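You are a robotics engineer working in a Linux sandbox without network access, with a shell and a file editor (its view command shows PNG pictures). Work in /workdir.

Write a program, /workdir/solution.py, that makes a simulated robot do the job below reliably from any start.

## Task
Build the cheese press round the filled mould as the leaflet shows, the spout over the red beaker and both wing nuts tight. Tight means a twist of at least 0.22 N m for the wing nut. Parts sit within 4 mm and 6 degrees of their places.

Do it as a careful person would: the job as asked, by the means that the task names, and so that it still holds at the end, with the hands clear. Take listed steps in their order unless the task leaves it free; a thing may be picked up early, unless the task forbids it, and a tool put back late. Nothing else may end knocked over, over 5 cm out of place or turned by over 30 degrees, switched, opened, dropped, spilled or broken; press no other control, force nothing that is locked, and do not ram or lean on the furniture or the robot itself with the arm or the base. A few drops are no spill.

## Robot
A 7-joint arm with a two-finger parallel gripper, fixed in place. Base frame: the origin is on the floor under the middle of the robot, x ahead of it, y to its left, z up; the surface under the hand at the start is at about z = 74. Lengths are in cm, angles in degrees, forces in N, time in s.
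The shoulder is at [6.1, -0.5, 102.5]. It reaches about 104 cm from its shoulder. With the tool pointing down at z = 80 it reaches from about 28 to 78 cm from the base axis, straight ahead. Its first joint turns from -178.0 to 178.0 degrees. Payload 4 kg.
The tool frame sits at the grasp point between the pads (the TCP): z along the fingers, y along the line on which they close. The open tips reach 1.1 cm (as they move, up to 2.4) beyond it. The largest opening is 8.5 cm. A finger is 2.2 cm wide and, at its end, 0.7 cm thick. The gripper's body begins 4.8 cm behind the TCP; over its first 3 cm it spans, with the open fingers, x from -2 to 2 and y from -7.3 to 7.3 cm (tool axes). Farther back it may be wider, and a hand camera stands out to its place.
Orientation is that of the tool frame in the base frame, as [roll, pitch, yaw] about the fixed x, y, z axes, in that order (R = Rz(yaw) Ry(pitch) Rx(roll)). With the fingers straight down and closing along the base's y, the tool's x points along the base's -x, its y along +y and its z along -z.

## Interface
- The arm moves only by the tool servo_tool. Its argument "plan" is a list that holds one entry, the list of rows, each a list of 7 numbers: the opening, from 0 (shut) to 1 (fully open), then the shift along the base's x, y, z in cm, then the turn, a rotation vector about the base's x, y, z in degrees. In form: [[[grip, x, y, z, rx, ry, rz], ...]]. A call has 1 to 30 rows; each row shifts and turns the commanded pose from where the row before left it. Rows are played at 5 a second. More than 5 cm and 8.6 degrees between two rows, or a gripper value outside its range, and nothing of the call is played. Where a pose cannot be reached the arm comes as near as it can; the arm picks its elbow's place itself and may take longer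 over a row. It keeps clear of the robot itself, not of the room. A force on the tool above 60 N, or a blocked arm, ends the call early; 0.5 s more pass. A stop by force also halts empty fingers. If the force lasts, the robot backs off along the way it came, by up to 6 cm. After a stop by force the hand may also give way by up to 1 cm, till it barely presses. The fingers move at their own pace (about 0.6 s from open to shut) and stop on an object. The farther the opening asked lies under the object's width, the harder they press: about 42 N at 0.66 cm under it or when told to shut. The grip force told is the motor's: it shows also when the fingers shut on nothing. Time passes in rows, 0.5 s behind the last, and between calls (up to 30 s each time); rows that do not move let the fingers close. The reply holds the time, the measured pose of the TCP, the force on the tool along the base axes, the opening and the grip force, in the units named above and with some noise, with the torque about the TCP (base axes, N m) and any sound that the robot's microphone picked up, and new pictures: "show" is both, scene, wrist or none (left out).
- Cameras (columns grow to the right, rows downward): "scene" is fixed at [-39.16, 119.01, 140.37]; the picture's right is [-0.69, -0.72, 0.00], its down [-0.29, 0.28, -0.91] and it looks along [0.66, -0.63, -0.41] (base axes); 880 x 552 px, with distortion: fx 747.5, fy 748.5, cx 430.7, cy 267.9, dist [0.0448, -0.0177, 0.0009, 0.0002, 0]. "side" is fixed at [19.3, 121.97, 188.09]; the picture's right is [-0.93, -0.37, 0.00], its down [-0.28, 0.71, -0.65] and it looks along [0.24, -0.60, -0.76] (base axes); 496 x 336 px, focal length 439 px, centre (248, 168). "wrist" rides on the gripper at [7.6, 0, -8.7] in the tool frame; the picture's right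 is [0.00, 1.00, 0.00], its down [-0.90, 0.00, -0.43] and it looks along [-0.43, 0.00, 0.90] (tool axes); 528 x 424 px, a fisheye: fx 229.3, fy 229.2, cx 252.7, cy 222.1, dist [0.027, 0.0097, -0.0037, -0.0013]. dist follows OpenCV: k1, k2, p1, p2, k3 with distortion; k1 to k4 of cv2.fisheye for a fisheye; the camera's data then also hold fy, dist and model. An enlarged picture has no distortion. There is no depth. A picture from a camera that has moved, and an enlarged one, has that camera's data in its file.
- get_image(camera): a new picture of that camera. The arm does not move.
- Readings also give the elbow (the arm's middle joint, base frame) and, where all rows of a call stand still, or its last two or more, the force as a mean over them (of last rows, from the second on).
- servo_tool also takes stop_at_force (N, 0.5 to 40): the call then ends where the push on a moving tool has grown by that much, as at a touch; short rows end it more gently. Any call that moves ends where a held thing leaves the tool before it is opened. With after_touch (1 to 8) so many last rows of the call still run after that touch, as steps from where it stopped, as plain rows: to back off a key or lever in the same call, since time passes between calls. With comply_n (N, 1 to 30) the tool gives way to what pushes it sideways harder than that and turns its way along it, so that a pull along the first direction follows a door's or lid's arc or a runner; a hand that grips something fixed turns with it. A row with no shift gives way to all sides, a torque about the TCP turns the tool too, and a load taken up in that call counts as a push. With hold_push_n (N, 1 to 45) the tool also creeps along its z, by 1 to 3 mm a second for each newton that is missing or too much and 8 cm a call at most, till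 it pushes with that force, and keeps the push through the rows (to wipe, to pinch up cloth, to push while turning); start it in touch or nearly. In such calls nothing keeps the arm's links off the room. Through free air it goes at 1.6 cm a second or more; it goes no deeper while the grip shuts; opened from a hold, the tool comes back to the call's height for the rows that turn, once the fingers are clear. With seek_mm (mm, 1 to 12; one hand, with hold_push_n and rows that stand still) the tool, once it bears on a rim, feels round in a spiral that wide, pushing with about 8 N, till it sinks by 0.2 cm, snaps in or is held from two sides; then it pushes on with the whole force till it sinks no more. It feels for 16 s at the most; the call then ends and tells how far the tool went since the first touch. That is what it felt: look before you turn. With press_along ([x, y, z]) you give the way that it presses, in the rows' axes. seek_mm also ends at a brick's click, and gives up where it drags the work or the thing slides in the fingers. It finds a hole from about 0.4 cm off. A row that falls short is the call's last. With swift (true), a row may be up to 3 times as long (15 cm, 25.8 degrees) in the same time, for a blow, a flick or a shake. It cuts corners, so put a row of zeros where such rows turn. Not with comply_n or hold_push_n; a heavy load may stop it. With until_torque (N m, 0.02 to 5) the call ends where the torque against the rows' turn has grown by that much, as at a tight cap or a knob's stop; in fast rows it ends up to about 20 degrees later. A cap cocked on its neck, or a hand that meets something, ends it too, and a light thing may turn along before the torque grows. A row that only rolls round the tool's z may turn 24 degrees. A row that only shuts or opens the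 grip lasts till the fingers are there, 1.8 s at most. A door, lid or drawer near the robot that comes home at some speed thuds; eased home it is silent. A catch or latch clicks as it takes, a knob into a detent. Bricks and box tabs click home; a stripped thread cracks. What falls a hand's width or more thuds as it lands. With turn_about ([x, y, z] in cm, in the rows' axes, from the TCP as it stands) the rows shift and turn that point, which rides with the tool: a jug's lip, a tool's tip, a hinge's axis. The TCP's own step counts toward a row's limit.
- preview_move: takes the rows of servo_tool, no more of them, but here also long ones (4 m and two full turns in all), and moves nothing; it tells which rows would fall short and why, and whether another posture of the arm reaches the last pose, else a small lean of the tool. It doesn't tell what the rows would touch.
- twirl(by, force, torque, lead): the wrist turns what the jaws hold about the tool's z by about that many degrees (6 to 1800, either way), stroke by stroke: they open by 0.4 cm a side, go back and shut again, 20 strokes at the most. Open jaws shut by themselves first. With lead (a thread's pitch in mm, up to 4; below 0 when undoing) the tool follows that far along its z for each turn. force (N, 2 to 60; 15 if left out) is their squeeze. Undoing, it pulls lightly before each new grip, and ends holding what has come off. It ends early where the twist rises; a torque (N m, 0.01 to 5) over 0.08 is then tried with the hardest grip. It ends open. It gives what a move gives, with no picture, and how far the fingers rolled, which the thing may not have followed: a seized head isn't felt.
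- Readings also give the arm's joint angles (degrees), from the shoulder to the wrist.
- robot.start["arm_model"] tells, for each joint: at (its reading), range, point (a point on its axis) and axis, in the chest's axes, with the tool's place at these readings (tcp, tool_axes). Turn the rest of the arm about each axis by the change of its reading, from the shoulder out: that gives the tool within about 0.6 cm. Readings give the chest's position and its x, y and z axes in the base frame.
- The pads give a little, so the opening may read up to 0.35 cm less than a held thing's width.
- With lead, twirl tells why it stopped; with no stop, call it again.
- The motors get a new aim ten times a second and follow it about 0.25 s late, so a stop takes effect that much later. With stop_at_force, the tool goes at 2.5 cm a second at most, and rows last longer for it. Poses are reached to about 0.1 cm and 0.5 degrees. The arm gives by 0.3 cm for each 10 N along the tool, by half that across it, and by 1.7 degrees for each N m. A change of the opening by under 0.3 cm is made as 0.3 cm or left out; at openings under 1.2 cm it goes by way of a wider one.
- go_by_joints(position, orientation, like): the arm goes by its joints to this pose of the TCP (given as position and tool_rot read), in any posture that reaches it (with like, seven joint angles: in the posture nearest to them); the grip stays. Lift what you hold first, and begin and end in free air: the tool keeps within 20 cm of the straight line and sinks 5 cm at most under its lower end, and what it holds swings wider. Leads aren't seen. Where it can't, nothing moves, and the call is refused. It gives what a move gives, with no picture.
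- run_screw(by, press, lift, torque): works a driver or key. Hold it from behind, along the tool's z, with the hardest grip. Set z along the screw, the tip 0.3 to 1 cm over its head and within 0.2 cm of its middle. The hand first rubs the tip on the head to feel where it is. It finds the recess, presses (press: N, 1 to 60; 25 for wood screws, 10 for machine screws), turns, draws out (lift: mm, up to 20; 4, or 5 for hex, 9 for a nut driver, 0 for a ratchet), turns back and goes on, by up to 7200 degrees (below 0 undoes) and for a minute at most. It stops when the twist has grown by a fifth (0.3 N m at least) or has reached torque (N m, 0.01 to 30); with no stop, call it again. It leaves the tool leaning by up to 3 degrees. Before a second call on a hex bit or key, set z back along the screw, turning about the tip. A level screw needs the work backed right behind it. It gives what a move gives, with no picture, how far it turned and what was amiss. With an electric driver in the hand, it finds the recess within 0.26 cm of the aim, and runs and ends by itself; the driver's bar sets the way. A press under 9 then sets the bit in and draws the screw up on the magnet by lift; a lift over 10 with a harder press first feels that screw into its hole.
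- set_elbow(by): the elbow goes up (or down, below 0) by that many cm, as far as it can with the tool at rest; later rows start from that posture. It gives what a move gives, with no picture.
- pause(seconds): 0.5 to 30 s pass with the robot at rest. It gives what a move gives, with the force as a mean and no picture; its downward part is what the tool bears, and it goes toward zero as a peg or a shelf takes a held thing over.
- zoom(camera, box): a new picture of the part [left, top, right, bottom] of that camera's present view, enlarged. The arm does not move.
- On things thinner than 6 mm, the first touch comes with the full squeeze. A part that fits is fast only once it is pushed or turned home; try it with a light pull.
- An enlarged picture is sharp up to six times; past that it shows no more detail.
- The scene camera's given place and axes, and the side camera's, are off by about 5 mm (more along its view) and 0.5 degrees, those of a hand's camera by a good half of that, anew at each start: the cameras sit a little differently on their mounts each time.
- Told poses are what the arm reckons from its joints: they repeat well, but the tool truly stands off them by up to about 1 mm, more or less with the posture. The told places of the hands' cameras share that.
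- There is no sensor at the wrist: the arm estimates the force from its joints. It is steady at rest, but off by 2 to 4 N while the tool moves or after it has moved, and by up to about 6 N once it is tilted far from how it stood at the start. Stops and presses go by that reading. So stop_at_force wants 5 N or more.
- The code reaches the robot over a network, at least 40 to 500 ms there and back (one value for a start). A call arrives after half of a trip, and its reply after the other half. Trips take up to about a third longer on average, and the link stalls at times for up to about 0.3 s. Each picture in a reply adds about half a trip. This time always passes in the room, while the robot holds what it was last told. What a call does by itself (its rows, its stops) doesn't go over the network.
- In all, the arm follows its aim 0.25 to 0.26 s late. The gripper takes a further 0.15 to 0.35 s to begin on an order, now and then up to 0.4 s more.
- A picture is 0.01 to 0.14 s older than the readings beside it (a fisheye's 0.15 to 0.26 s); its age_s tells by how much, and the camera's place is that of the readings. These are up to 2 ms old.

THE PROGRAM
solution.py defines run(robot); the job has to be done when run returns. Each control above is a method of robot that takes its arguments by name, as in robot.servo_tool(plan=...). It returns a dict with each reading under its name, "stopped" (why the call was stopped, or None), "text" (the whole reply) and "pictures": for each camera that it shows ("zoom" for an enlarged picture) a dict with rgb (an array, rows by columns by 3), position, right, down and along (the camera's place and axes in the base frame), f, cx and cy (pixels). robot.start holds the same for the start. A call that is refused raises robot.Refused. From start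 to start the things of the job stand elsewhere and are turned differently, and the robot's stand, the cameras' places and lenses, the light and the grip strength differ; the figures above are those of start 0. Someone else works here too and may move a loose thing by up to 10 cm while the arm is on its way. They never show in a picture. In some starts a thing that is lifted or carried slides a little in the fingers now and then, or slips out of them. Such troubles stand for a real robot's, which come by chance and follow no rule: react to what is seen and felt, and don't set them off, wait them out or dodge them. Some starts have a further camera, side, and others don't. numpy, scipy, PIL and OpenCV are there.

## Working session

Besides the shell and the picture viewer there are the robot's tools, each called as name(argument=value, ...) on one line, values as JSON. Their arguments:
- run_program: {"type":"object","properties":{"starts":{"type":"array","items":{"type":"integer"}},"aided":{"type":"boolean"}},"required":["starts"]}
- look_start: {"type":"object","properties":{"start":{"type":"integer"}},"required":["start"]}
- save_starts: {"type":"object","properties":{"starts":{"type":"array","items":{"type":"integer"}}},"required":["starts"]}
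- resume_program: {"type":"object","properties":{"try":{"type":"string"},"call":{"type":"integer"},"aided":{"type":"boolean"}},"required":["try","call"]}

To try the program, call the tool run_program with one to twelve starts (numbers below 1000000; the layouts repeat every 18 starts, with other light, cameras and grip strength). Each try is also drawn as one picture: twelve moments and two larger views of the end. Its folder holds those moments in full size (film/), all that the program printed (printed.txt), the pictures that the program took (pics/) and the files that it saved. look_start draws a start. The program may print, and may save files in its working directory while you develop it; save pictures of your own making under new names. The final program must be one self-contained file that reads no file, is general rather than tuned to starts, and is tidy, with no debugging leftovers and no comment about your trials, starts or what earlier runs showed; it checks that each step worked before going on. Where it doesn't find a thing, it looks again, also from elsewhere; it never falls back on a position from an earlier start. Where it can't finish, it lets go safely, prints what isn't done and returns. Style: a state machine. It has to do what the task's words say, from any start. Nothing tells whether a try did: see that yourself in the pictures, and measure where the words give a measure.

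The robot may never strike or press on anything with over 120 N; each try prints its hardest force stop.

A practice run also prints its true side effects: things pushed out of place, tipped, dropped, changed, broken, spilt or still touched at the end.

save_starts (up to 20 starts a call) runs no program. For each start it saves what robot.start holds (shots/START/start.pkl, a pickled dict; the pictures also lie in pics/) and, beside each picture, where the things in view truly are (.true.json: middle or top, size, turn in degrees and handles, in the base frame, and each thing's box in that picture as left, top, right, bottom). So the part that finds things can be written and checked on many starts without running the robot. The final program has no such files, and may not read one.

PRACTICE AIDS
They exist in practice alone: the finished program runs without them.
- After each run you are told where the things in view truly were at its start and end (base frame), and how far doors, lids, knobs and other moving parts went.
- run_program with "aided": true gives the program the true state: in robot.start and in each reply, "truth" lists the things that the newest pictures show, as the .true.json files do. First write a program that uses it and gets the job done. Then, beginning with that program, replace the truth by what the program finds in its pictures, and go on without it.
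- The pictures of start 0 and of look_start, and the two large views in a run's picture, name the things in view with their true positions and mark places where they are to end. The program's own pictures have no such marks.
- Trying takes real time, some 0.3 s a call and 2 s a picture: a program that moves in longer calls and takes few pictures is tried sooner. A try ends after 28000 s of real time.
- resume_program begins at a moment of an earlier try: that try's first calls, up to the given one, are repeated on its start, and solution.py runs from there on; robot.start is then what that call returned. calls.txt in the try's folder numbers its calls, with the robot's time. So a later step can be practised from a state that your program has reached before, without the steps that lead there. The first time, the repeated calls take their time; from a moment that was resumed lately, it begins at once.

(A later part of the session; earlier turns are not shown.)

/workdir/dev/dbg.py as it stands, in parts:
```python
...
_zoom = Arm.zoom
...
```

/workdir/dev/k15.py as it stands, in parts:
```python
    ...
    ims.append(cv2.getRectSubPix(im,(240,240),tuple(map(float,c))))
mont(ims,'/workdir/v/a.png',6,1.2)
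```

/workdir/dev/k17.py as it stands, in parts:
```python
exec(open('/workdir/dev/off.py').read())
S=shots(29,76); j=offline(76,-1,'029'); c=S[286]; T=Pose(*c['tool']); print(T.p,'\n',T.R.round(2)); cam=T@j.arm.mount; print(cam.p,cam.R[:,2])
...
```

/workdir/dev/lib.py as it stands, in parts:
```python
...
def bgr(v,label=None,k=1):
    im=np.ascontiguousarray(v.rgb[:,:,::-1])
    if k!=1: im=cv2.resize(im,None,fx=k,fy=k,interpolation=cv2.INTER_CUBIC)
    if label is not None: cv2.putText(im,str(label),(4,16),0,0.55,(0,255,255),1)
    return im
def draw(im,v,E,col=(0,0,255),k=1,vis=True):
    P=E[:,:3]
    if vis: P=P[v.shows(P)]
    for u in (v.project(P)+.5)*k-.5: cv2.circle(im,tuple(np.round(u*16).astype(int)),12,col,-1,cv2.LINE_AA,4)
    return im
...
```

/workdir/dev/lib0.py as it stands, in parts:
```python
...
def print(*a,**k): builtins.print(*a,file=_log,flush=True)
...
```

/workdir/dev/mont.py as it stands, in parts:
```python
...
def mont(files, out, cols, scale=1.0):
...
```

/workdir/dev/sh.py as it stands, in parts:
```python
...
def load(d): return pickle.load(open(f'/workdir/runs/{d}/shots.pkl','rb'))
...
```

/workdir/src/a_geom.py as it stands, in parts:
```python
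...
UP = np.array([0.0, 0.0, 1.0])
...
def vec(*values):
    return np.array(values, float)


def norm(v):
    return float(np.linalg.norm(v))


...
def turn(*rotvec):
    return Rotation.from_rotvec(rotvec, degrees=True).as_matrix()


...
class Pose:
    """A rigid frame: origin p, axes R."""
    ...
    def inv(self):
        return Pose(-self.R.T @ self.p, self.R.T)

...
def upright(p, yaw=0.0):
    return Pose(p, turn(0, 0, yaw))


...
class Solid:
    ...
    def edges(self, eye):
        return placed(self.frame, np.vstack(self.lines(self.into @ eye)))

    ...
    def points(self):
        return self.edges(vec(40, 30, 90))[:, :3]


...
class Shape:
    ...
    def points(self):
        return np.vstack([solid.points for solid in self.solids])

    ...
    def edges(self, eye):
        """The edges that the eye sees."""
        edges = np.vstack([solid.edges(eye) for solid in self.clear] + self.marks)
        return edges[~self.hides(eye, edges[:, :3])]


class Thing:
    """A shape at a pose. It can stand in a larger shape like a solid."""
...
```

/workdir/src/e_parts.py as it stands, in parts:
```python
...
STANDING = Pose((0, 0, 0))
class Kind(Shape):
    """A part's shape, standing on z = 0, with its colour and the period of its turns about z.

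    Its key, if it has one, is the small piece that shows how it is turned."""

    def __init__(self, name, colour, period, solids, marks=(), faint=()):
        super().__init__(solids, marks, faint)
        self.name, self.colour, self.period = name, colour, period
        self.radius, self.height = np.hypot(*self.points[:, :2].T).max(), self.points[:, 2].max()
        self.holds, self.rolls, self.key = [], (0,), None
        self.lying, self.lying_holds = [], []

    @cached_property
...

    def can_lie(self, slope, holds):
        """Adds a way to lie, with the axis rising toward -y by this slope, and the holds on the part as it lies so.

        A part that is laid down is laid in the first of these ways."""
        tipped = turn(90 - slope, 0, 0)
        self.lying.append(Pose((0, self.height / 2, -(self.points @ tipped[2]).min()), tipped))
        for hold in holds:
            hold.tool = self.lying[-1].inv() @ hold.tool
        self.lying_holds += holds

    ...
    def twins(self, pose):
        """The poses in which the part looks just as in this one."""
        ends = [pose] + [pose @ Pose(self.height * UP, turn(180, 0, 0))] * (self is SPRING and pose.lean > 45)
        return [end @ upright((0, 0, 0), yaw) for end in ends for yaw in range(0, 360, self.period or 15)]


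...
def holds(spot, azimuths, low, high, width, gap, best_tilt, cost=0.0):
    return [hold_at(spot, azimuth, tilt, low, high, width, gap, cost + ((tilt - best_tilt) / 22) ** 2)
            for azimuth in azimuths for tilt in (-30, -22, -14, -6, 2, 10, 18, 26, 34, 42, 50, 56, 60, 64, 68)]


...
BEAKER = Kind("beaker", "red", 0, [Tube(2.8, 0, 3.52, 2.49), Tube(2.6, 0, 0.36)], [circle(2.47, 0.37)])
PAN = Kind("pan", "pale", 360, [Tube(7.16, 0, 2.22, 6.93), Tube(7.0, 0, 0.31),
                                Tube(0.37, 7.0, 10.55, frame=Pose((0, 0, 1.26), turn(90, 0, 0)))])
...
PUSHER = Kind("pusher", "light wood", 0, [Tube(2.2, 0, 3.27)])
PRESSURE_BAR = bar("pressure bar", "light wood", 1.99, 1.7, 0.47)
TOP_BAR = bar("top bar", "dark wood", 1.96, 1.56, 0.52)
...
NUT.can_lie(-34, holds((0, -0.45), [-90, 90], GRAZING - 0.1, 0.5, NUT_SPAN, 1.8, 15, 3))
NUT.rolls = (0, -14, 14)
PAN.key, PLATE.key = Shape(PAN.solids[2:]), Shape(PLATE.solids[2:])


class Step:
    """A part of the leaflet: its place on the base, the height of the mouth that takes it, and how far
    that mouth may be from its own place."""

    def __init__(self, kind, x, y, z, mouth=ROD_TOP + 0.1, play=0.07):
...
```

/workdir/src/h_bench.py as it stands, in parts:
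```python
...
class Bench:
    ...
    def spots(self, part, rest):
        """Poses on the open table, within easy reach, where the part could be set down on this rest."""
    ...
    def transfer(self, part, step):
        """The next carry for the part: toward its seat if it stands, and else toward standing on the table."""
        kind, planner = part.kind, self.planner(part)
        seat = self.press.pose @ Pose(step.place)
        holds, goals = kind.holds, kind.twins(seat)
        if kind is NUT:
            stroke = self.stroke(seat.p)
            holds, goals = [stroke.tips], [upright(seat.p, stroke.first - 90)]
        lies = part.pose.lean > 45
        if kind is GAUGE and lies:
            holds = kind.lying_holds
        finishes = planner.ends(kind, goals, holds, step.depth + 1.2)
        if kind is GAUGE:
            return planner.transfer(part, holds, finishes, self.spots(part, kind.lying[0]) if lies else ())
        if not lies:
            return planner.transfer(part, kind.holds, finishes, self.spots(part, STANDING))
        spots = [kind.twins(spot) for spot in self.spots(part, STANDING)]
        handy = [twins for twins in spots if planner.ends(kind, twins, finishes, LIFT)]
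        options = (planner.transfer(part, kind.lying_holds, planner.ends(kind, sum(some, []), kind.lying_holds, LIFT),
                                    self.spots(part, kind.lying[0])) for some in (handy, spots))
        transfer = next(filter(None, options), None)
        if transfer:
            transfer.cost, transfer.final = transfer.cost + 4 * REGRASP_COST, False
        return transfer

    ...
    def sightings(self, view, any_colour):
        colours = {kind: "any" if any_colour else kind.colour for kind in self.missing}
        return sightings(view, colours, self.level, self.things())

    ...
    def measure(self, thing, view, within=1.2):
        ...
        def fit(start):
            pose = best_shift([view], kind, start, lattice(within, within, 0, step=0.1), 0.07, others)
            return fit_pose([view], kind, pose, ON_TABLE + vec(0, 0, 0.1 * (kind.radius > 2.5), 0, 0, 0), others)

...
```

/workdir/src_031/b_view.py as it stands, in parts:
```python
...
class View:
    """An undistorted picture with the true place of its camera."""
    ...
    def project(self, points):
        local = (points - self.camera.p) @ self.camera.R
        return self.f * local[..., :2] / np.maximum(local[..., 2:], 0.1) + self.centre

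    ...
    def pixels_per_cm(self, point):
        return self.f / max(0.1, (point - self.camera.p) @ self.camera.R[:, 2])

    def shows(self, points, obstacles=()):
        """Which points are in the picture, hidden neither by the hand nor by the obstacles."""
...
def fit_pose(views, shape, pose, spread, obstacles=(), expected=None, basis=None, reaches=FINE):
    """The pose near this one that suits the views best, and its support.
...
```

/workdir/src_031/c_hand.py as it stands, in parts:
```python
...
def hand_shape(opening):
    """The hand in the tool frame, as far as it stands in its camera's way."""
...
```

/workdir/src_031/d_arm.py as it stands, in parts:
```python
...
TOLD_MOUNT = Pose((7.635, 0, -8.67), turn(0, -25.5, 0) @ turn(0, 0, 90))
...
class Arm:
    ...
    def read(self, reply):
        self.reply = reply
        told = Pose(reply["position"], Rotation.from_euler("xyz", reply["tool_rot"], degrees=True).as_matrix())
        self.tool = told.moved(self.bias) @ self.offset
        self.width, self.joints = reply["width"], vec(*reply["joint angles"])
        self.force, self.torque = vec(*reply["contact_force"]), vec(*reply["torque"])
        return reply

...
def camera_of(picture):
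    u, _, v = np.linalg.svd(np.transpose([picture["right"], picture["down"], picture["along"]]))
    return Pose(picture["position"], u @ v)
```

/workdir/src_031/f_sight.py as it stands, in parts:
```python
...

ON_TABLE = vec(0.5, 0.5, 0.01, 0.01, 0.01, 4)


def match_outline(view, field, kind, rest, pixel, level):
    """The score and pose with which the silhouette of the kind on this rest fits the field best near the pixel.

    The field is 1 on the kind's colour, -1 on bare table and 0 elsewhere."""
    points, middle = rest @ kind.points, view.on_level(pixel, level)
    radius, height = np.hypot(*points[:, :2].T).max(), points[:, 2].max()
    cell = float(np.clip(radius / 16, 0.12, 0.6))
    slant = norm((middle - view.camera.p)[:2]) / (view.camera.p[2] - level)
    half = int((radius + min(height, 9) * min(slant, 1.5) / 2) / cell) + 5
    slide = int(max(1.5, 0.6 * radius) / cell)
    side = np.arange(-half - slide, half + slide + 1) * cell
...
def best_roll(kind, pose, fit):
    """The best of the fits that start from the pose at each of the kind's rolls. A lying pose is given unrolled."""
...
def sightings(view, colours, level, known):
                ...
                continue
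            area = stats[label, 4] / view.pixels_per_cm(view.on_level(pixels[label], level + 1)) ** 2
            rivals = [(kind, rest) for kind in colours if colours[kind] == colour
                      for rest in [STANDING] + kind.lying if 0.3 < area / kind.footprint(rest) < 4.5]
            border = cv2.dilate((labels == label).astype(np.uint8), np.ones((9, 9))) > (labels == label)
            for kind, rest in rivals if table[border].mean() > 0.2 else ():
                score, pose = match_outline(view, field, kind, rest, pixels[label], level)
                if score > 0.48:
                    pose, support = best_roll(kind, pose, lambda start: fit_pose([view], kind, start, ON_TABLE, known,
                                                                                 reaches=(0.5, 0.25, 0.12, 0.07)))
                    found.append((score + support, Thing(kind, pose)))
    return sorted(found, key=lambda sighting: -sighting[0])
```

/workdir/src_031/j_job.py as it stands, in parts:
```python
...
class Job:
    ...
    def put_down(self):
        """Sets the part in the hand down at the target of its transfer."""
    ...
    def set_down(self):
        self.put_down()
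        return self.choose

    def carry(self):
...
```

View /workdir/runs/031_start91/film.png

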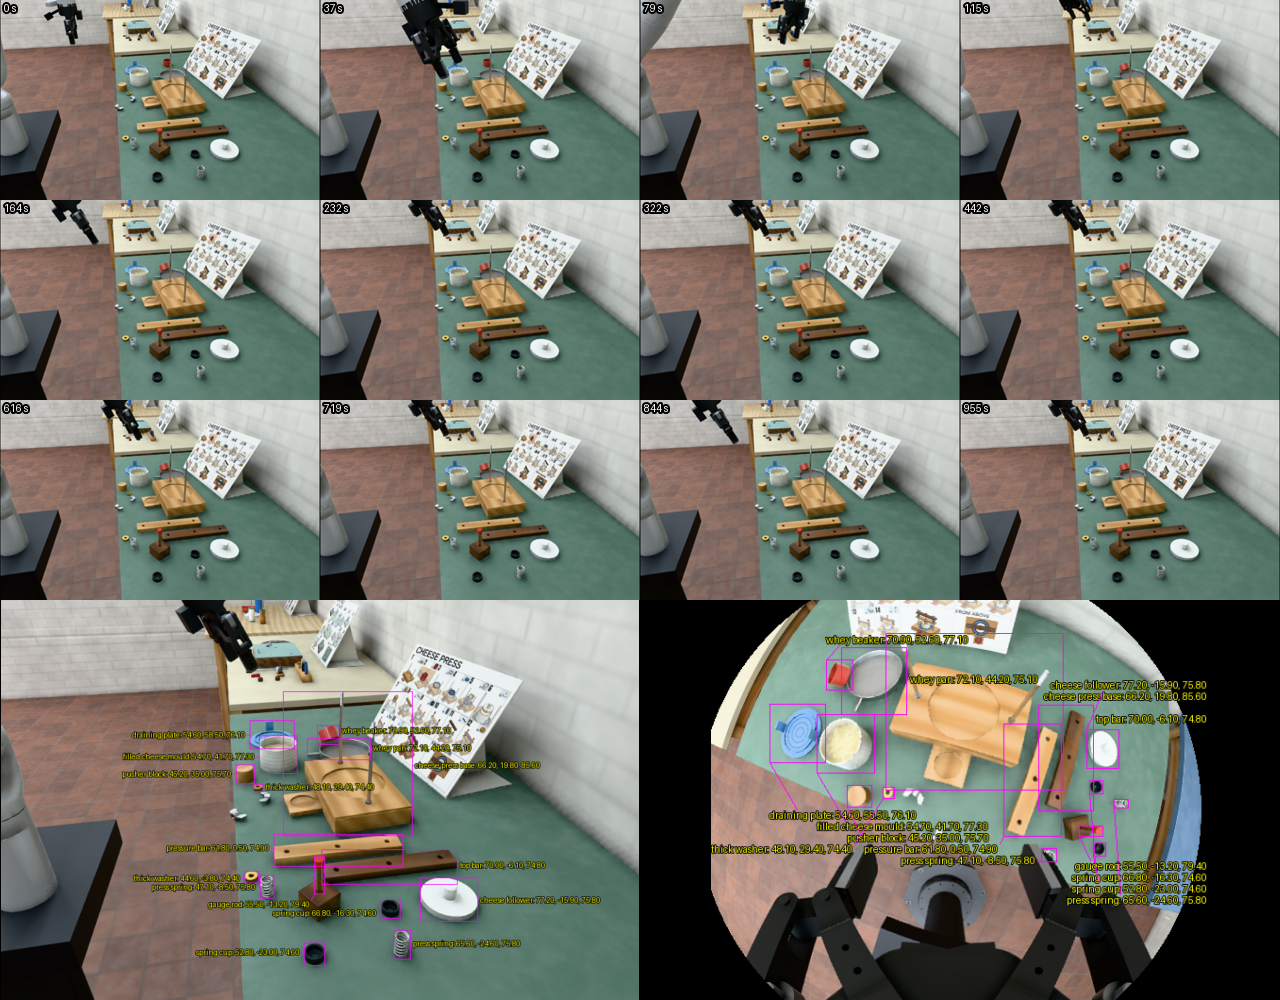

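View /workdir/runs/031_start108/film.png

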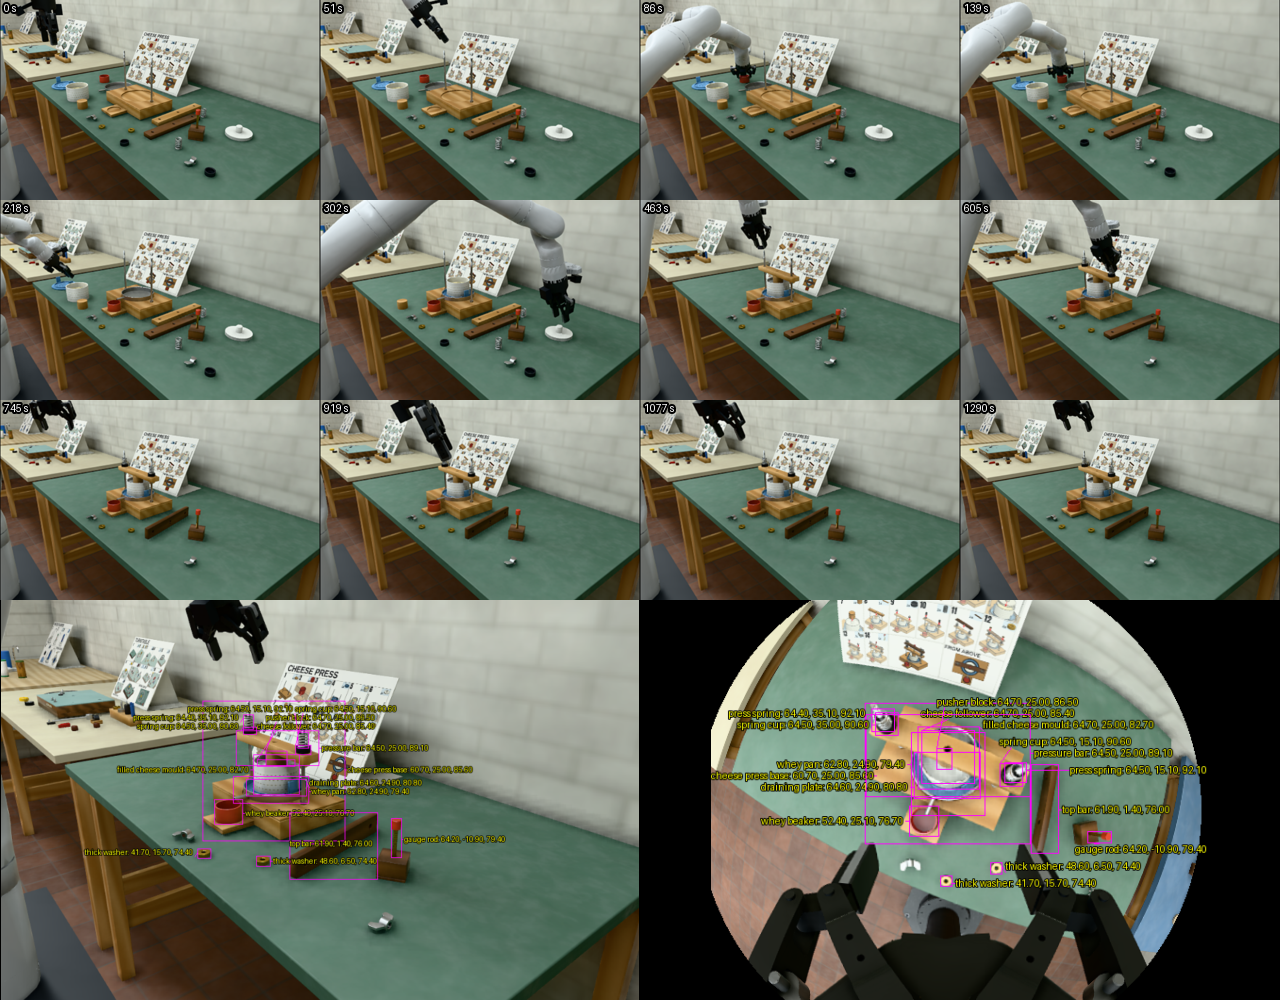

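```bash
cd /workdir && python3 - <<'E'
def sub(f,a,b):
    s=open(f).read(); assert s.count(a)==1,(f,a,s.count(a)); open(f,'w').write(s.replace(a,b))
sub('src/e_parts.py','''        self.lying, self.lying_holds = [], []
''','''        self.lying, self.lying_holds, self.righted = [], [], STANDING
''')
sub('src/e_parts.py','''    Its key, if it has one, is the small piece that shows how it is turned."""
''','''    Its key, if it has one, is the small piece that shows how it is turned. A part that has been lying is
    let go as righted tells: standing, or so far over that it settles that way."""
''')
sub('src/e_parts.py','''    def can_lie(self, slope, holds):
        """Adds a way to lie, with the axis rising toward -y by this slope, and the holds on the part as it lies so.

        A part that is laid down is laid in the first of these ways."""
        tipped = turn(90 - slope, 0, 0)
        self.lying.append(Pose((0, self.height / 2, -(self.points @ tipped[2]).min()), tipped))
''','''    def tipped(self, slope):
        """The part on the ground, with its axis rising toward -y by this slope."""
        axes = turn(90 - slope, 0, 0)
        return Pose((0, self.height / 2, -(self.points @ axes[2]).min()), axes)

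    def can_lie(self, slope, holds=()):
        """Adds a way to lie or to lean on something, with the holds for it if the usual ones will not do.

        A part that is laid down is laid in the first of these ways."""
        self.lying.append(self.tipped(slope))
''')
sub('src/e_parts.py','''NUT.rolls = (0, -14, 14)
''','''NUT.rolls = (0, -14, 14)
for _bar in (PRESSURE_BAR, TOP_BAR):
    _bar.can_lie(0, [hold for x in (-4, 0, 4) for hold in holds((x, 0), [0, 180], 2.6, 4.0, _bar.height, 1.8, 10, abs(x))])
    _bar.righted = _bar.tipped(50)
for _slope in (0, 25, 45, 65):
    BEAKER.can_lie(_slope)
    PUSHER.can_lie(_slope)
''')
sub('src/f_sight.py','''ON_TABLE = vec(0.5, 0.5, 0.01, 0.01, 0.01, 4)

''','''ON_TABLE = vec(0.5, 0.5, 0.01, 0.01, 0.01, 4)
PROPPED = vec(0.5, 0.5, 0.2, 6, 6, 4)


def is_propped(pose):
    return 10 < pose.lean < 80


def leeway(pose):
    """How far a part at rest may be from this pose. One that leans on something may lean more or less."""
    return PROPPED if is_propped(pose) else ON_TABLE

''')
sub('src/f_sight.py','''                    pose, support = best_roll(kind, pose, lambda start: fit_pose([view], kind, start, ON_TABLE, known,
''','''                    pose, support = best_roll(kind, pose, lambda start: fit_pose([view], kind, start, leeway(start), known,
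''')
sub('src/h_bench.py','fit_pose([view], kind, pose, ON_TABLE + vec(','fit_pose([view], kind, pose, leeway(pose) + vec(')
sub('src/h_bench.py','''        lies = part.pose.lean > 45
''','''        lies = part.pose.lean > 45 and kind.lying_holds
''')
sub('src/h_bench.py','''        spots = [kind.twins(spot) for spot in self.spots(part, STANDING)]
''','''        spots = [kind.twins(spot) for spot in self.spots(part, kind.righted)]
''')
sub('src/j_job.py','''        self.put_down()
        return self.choose
''','''        self.put_down()
        return self.survey if is_propped(self.part.pose) else self.choose
''')
E
./build.sh dev/cap.py; cat > dev/k18.py <<'E'
exec(open('/workdir/dev/off.py').read())
import json
from PIL import Image
def views(d,lo,hi):
    for f in sorted(glob.glob(f'/workdir/runs/{d}/pics/*_zoom.json'),key=lambda f:int(os.path.basename(f).split('_')[0])):
        n=int(os.path.basename(f).split('_')[0])
        if lo<=n<=hi:
            p=json.load(open(f)); p['rgb']=np.array(Image.open(f[:-4]+'png').convert('RGB')); c=camera_of(p)
            yield n,View(p,c,[Thing(hand_shape(8.5),c@TOLD_MOUNT.inv())])
ims=[]
for d,lo,hi,P,kinds,known in (('031_start91',150,330,vec(70.9,52.6,77.1),[BEAKER],[Thing(PAN,upright((73.8,44.2,74),-90))]),('031_start108',800,1000,vec(61.9,1.4,76),[TOP_BAR],[])):
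    k=0
    for n,v in views(d,lo,hi):
        if not v.shows(P[None])[0]: continue
        t0=time.time(); r=[x for x in sightings(v,{q:q.colour for q in kinds},74,known) if norm(x[1].points.mean(0)-P)<6]
        print(d,n,round(v.pixels_per_cm(P)),[(round(m,2),round(t.pose.lean)) for m,t in r],(r[0][1].pose@(kinds[0].height/2*UP)-P).round(1) if r else '',f'{time.time()-t0:.1f}s')
        im=bgr(v,str(n))
        if r: draw(im,v,r[0][1].edges(v.camera.p))
        ims.append(cv2.getRectSubPix(im,(400,400),tuple(map(float,v.project(P))))); k+=1
        if k==8: break
mont(ims,'/workdir/v/a.png',6,.75)
E
python3 dev/k18.py; grep -n -B6 -A1 pause runs/031_start91/calls.txt | head -12;  grep -B3 -A3 pause runs/031_start108/calls.txt | head -32 | tr '\n' '|'
```

```text
031_start91 158 10 [(1.55, 41), (1.15, 61), (1.05, 26), (1.05, 90), (0.95, 0)] [-0.1  0.2  0.1] 0.4s
031_start91 165 10 [(1.24, 90), (1.19, 45), (1.19, 64), (1.17, 23), (0.89, 0)] [ 0.2  0.2 -0.3] 0.3s
031_start91 176 10 [(1.21, 27), (1.15, 62), (1.08, 41), (1.01, 0), (0.94, 90)] [ 0.1  0.3 -0.3] 0.3s
031_start91 182 10 [(1.66, 41), (1.35, 58), (1.16, 30), (1.07, 90), (0.82, 0)] [0.2 0.3 0.2] 0.4s
031_start91 193 10 [(1.3, 48), (1.24, 90), (1.16, 25), (1.14, 64), (0.99, 0)] [-0.1  0.3  0.1] 0.4s
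031_start91 200 10 [(1.68, 41), (1.32, 59), (1.22, 33), (1.05, 90), (0.85, 0)] [0.2 0.3 0.1] 0.4s
031_start91 227 10 [(1.68, 41), (1.28, 67), (1.25, 33), (1.06, 90), (0.85, 0)] [0.1 0.3 0.1] 0.3s
031_start91 229 21 []  0.0s
031_start108 800 21 [(1.35, 90), (0.84, 0)] [-0.4 -0.1 -0. ] 0.2s
031_start108 812 10 [(1.6, 90), (0.9, 0)] [-0.4  0.1 -0. ] 0.3s
031_start108 813 18 [(1.57, 90), (0.73, 0)] [-0.7  0.1 -0. ] 0.3s
031_start108 816 10 [(1.59, 90), (0.87, 0)] [-0.7  0.2 -0. ] 0.2s
031_start108 823 12 []  0.4s
031_start108 825 11 [(1.61, 90), (0.86, 0)] [-0.7  0.2 -0. ] 0.3s
031_start108 835 11 [(1.47, 90), (0.83, 0)] [-2.4 -0.3 -0. ] 0.3s
031_start108 838 10 [(1.13, 90)] [ 2.   0.7 -0. ] 0.2s
68-68 92.1 s servo_tool
69-69 94.8 s servo_tool
70-70 96.1 s servo_tool
71-71 98.1 s servo_tool
72-72 98.4 s zoom
73-73 101.8 s servo_tool
74:74 103.1 s pause
75-75 104.5 s servo_tool
--
169-169 209.4 s zoom
170-170 209.9 s zoom
171-171 210.4 s zoom
68 84.7 s servo_tool|69 86.0 s servo_tool|70 87.5 s servo_tool|71 88.7 s pause|72 90.2 s servo_tool|73 92.5 s servo_tool|74 93.8 s servo_tool|--|296 454.2 s servo_tool|297 455.6 s servo_tool|298 458.3 s servo_tool|299 459.5 s pause|300 462.6 s servo_tool|301 462.8 s zoom|302 463.1 s zoom|--|394 625.9 s servo_tool|395 626.1 s zoom|396 629.8 s servo_tool|397 631.0 s pause|398 632.3 s servo_tool|399 634.6 s servo_tool|400 635.9 s servo_tool|--|484 712.9 s zoom|485 715.4 s servo_tool|486 715.6 s zoom|487 717.0 s pause|488 717.9 s servo_tool|489 720.1 s servo_tool|490 721.0 s servo_tool|--|
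```

View /workdir/v/a.png

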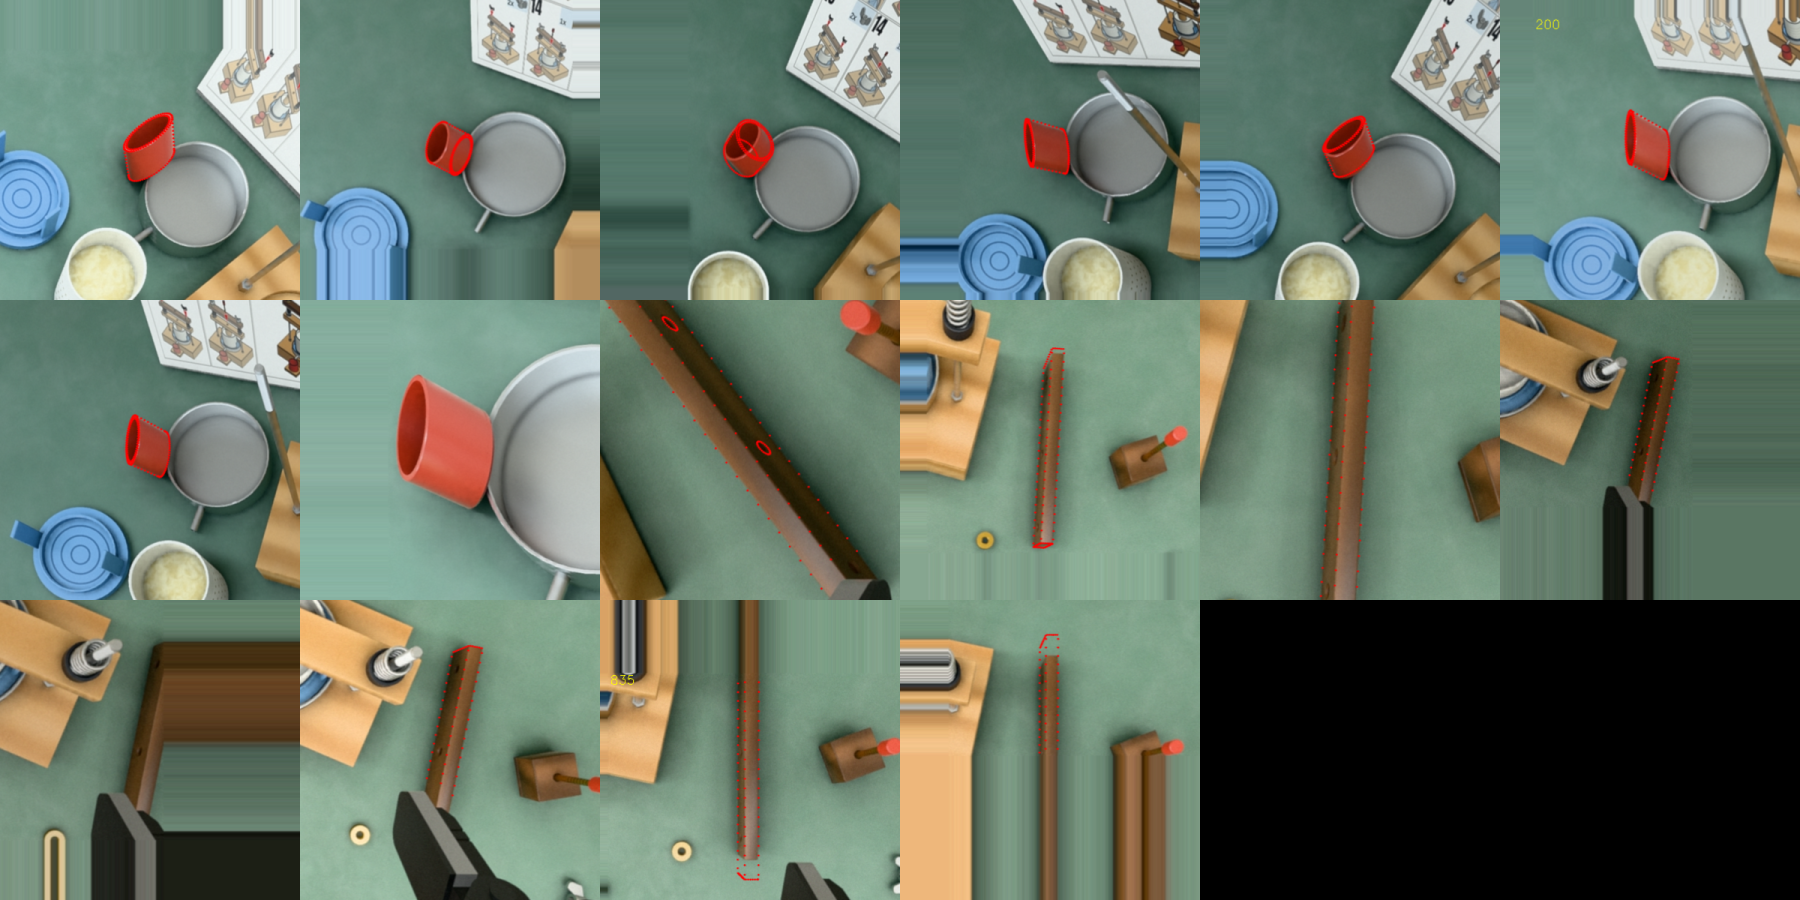

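save_starts(starts=[91,108])

```text
shots/91: start.pkl, pics/000_scene.true.json, pics/000_wrist.true.json, pics/000_side.true.json
shots/108: start.pkl, pics/000_scene.true.json, pics/000_wrist.true.json, pics/000_side.true.json
```

```bash
cd /workdir; ls; ls dev | head -100; wc -l src/*.py dev/final_031.py; diff -r src src_031 | head -300
```

```text
__pycache__
build.sh
dev
pics
runs
shots
solution.py
src
src_022
src_025
src_027
src_029
src_031
src_v1
start0
v
ba.py
c1.py
c2.py
c2_any.txt
c2_own.txt
cap.py
col.pkl
dbg.py
e1.py
e10.py
e11.py
e12.py
e13.py
e2.py
e2x.py
e3.py
e4.py
e5.py
e6.py
e7.py
e8.py
e9.py
final_031.py
fing.py
fing2.py
fing3.py
k1.py
k10.py
k11.py
k12.py
k13.py
k14.py
k15.py
k16.py
k17.py
k18.py
k2.py
k3.py
k4.py
k5.py
k6.pkl
k6.py
k7.py
k8.py
k9.py
lib.py
lib0.py
m1.py
m2.py
m3.py
meas.py
mont.py
none.py
off.py
res.py
resume.py
sh.py
show.py
sol_022.py
t1.py
t2.py
t3.py
t4.py
t5.py
t6.py
t7.py
t8.py
   257 src/a_geom.py
   208 src/b_view.py
    67 src/c_hand.py
   282 src/d_arm.py
   204 src/e_parts.py
    87 src/f_sight.py
   180 src/g_plan.py
   271 src/h_bench.py
   433 src/j_job.py
  1968 dev/final_031.py
  3957 total
diff -r src/e_parts.py src_031/e_parts.py
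14,15c14
<     Its key, if it has one, is the small piece that shows how it is turned. A part that has been lying is
<     let go as righted tells: standing, or so far over that it settles that way."""
---
>     Its key, if it has one, is the small piece that shows how it is turned."""
22c21
<         self.lying, self.lying_holds, self.righted = [], [], STANDING
---
>         self.lying, self.lying_holds = [], []
34,40c33,34
<     def tipped(self, slope):
<         """The part on the ground, with its axis rising toward -y by this slope."""
<         axes = turn(90 - slope, 0, 0)
<         return Pose((0, self.height / 2, -(self.points @ axes[2]).min()), axes)
< 
<     def can_lie(self, slope, holds=()):
<         """Adds a way to lie or to lean on something, with the holds for it if the usual ones will not do.
---
>     def can_lie(self, slope, holds):
>         """Adds a way to lie, with the axis rising toward -y by this slope, and the holds on the part as it lies so.
43c37,38
<         self.lying.append(self.tipped(slope))
---
>         tipped = turn(90 - slope, 0, 0)
>         self.lying.append(Pose((0, self.height / 2, -(self.points @ tipped[2]).min()), tipped))
178,183d172
< for _bar in (PRESSURE_BAR, TOP_BAR):
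<     _bar.can_lie(0, [hold for x in (-4, 0, 4) for hold in holds((x, 0), [0, 180], 2.6, 4.0, _bar.height, 1.8, 10, abs(x))])
<     _bar.righted = _bar.tipped(50)
< for _slope in (0, 25, 45, 65):
<     BEAKER.can_lie(_slope)
<     PUSHER.can_lie(_slope)
diff -r src/f_sight.py src_031/f_sight.py
4,13d3
< PROPPED = vec(0.5, 0.5, 0.2, 6, 6, 4)
< 
< 
< def is_propped(pose):
<     return 10 < pose.lean < 80
< 
< 
< def leeway(pose):
<     """How far a part at rest may be from this pose. One that leans on something may lean more or less."""
<     return PROPPED if is_propped(pose) else ON_TABLE
82c72
<                     pose, support = best_roll(kind, pose, lambda start: fit_pose([view], kind, start, leeway(start), known,
---
>                     pose, support = best_roll(kind, pose, lambda start: fit_pose([view], kind, start, ON_TABLE, known,
diff -r src/h_bench.py src_031/h_bench.py
69c69
<         lies = part.pose.lean > 45 and kind.lying_holds
---
>         lies = part.pose.lean > 45
77c77
<         spots = [kind.twins(spot) for spot in self.spots(part, kind.righted)]
---
>         spots = [kind.twins(spot) for spot in self.spots(part, STANDING)]
192c192
<             return fit_pose([view], kind, pose, leeway(pose) + vec(0, 0, 0.1 * (kind.radius > 2.5), 0, 0, 0), others)
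---
>             return fit_pose([view], kind, pose, ON_TABLE + vec(0, 0, 0.1 * (kind.radius > 2.5), 0, 0, 0), others)
diff -r src/j_job.py src_031/j_job.py
246c246
<         return self.survey if is_propped(self.part.pose) else self.choose
---
>         return self.choose
```

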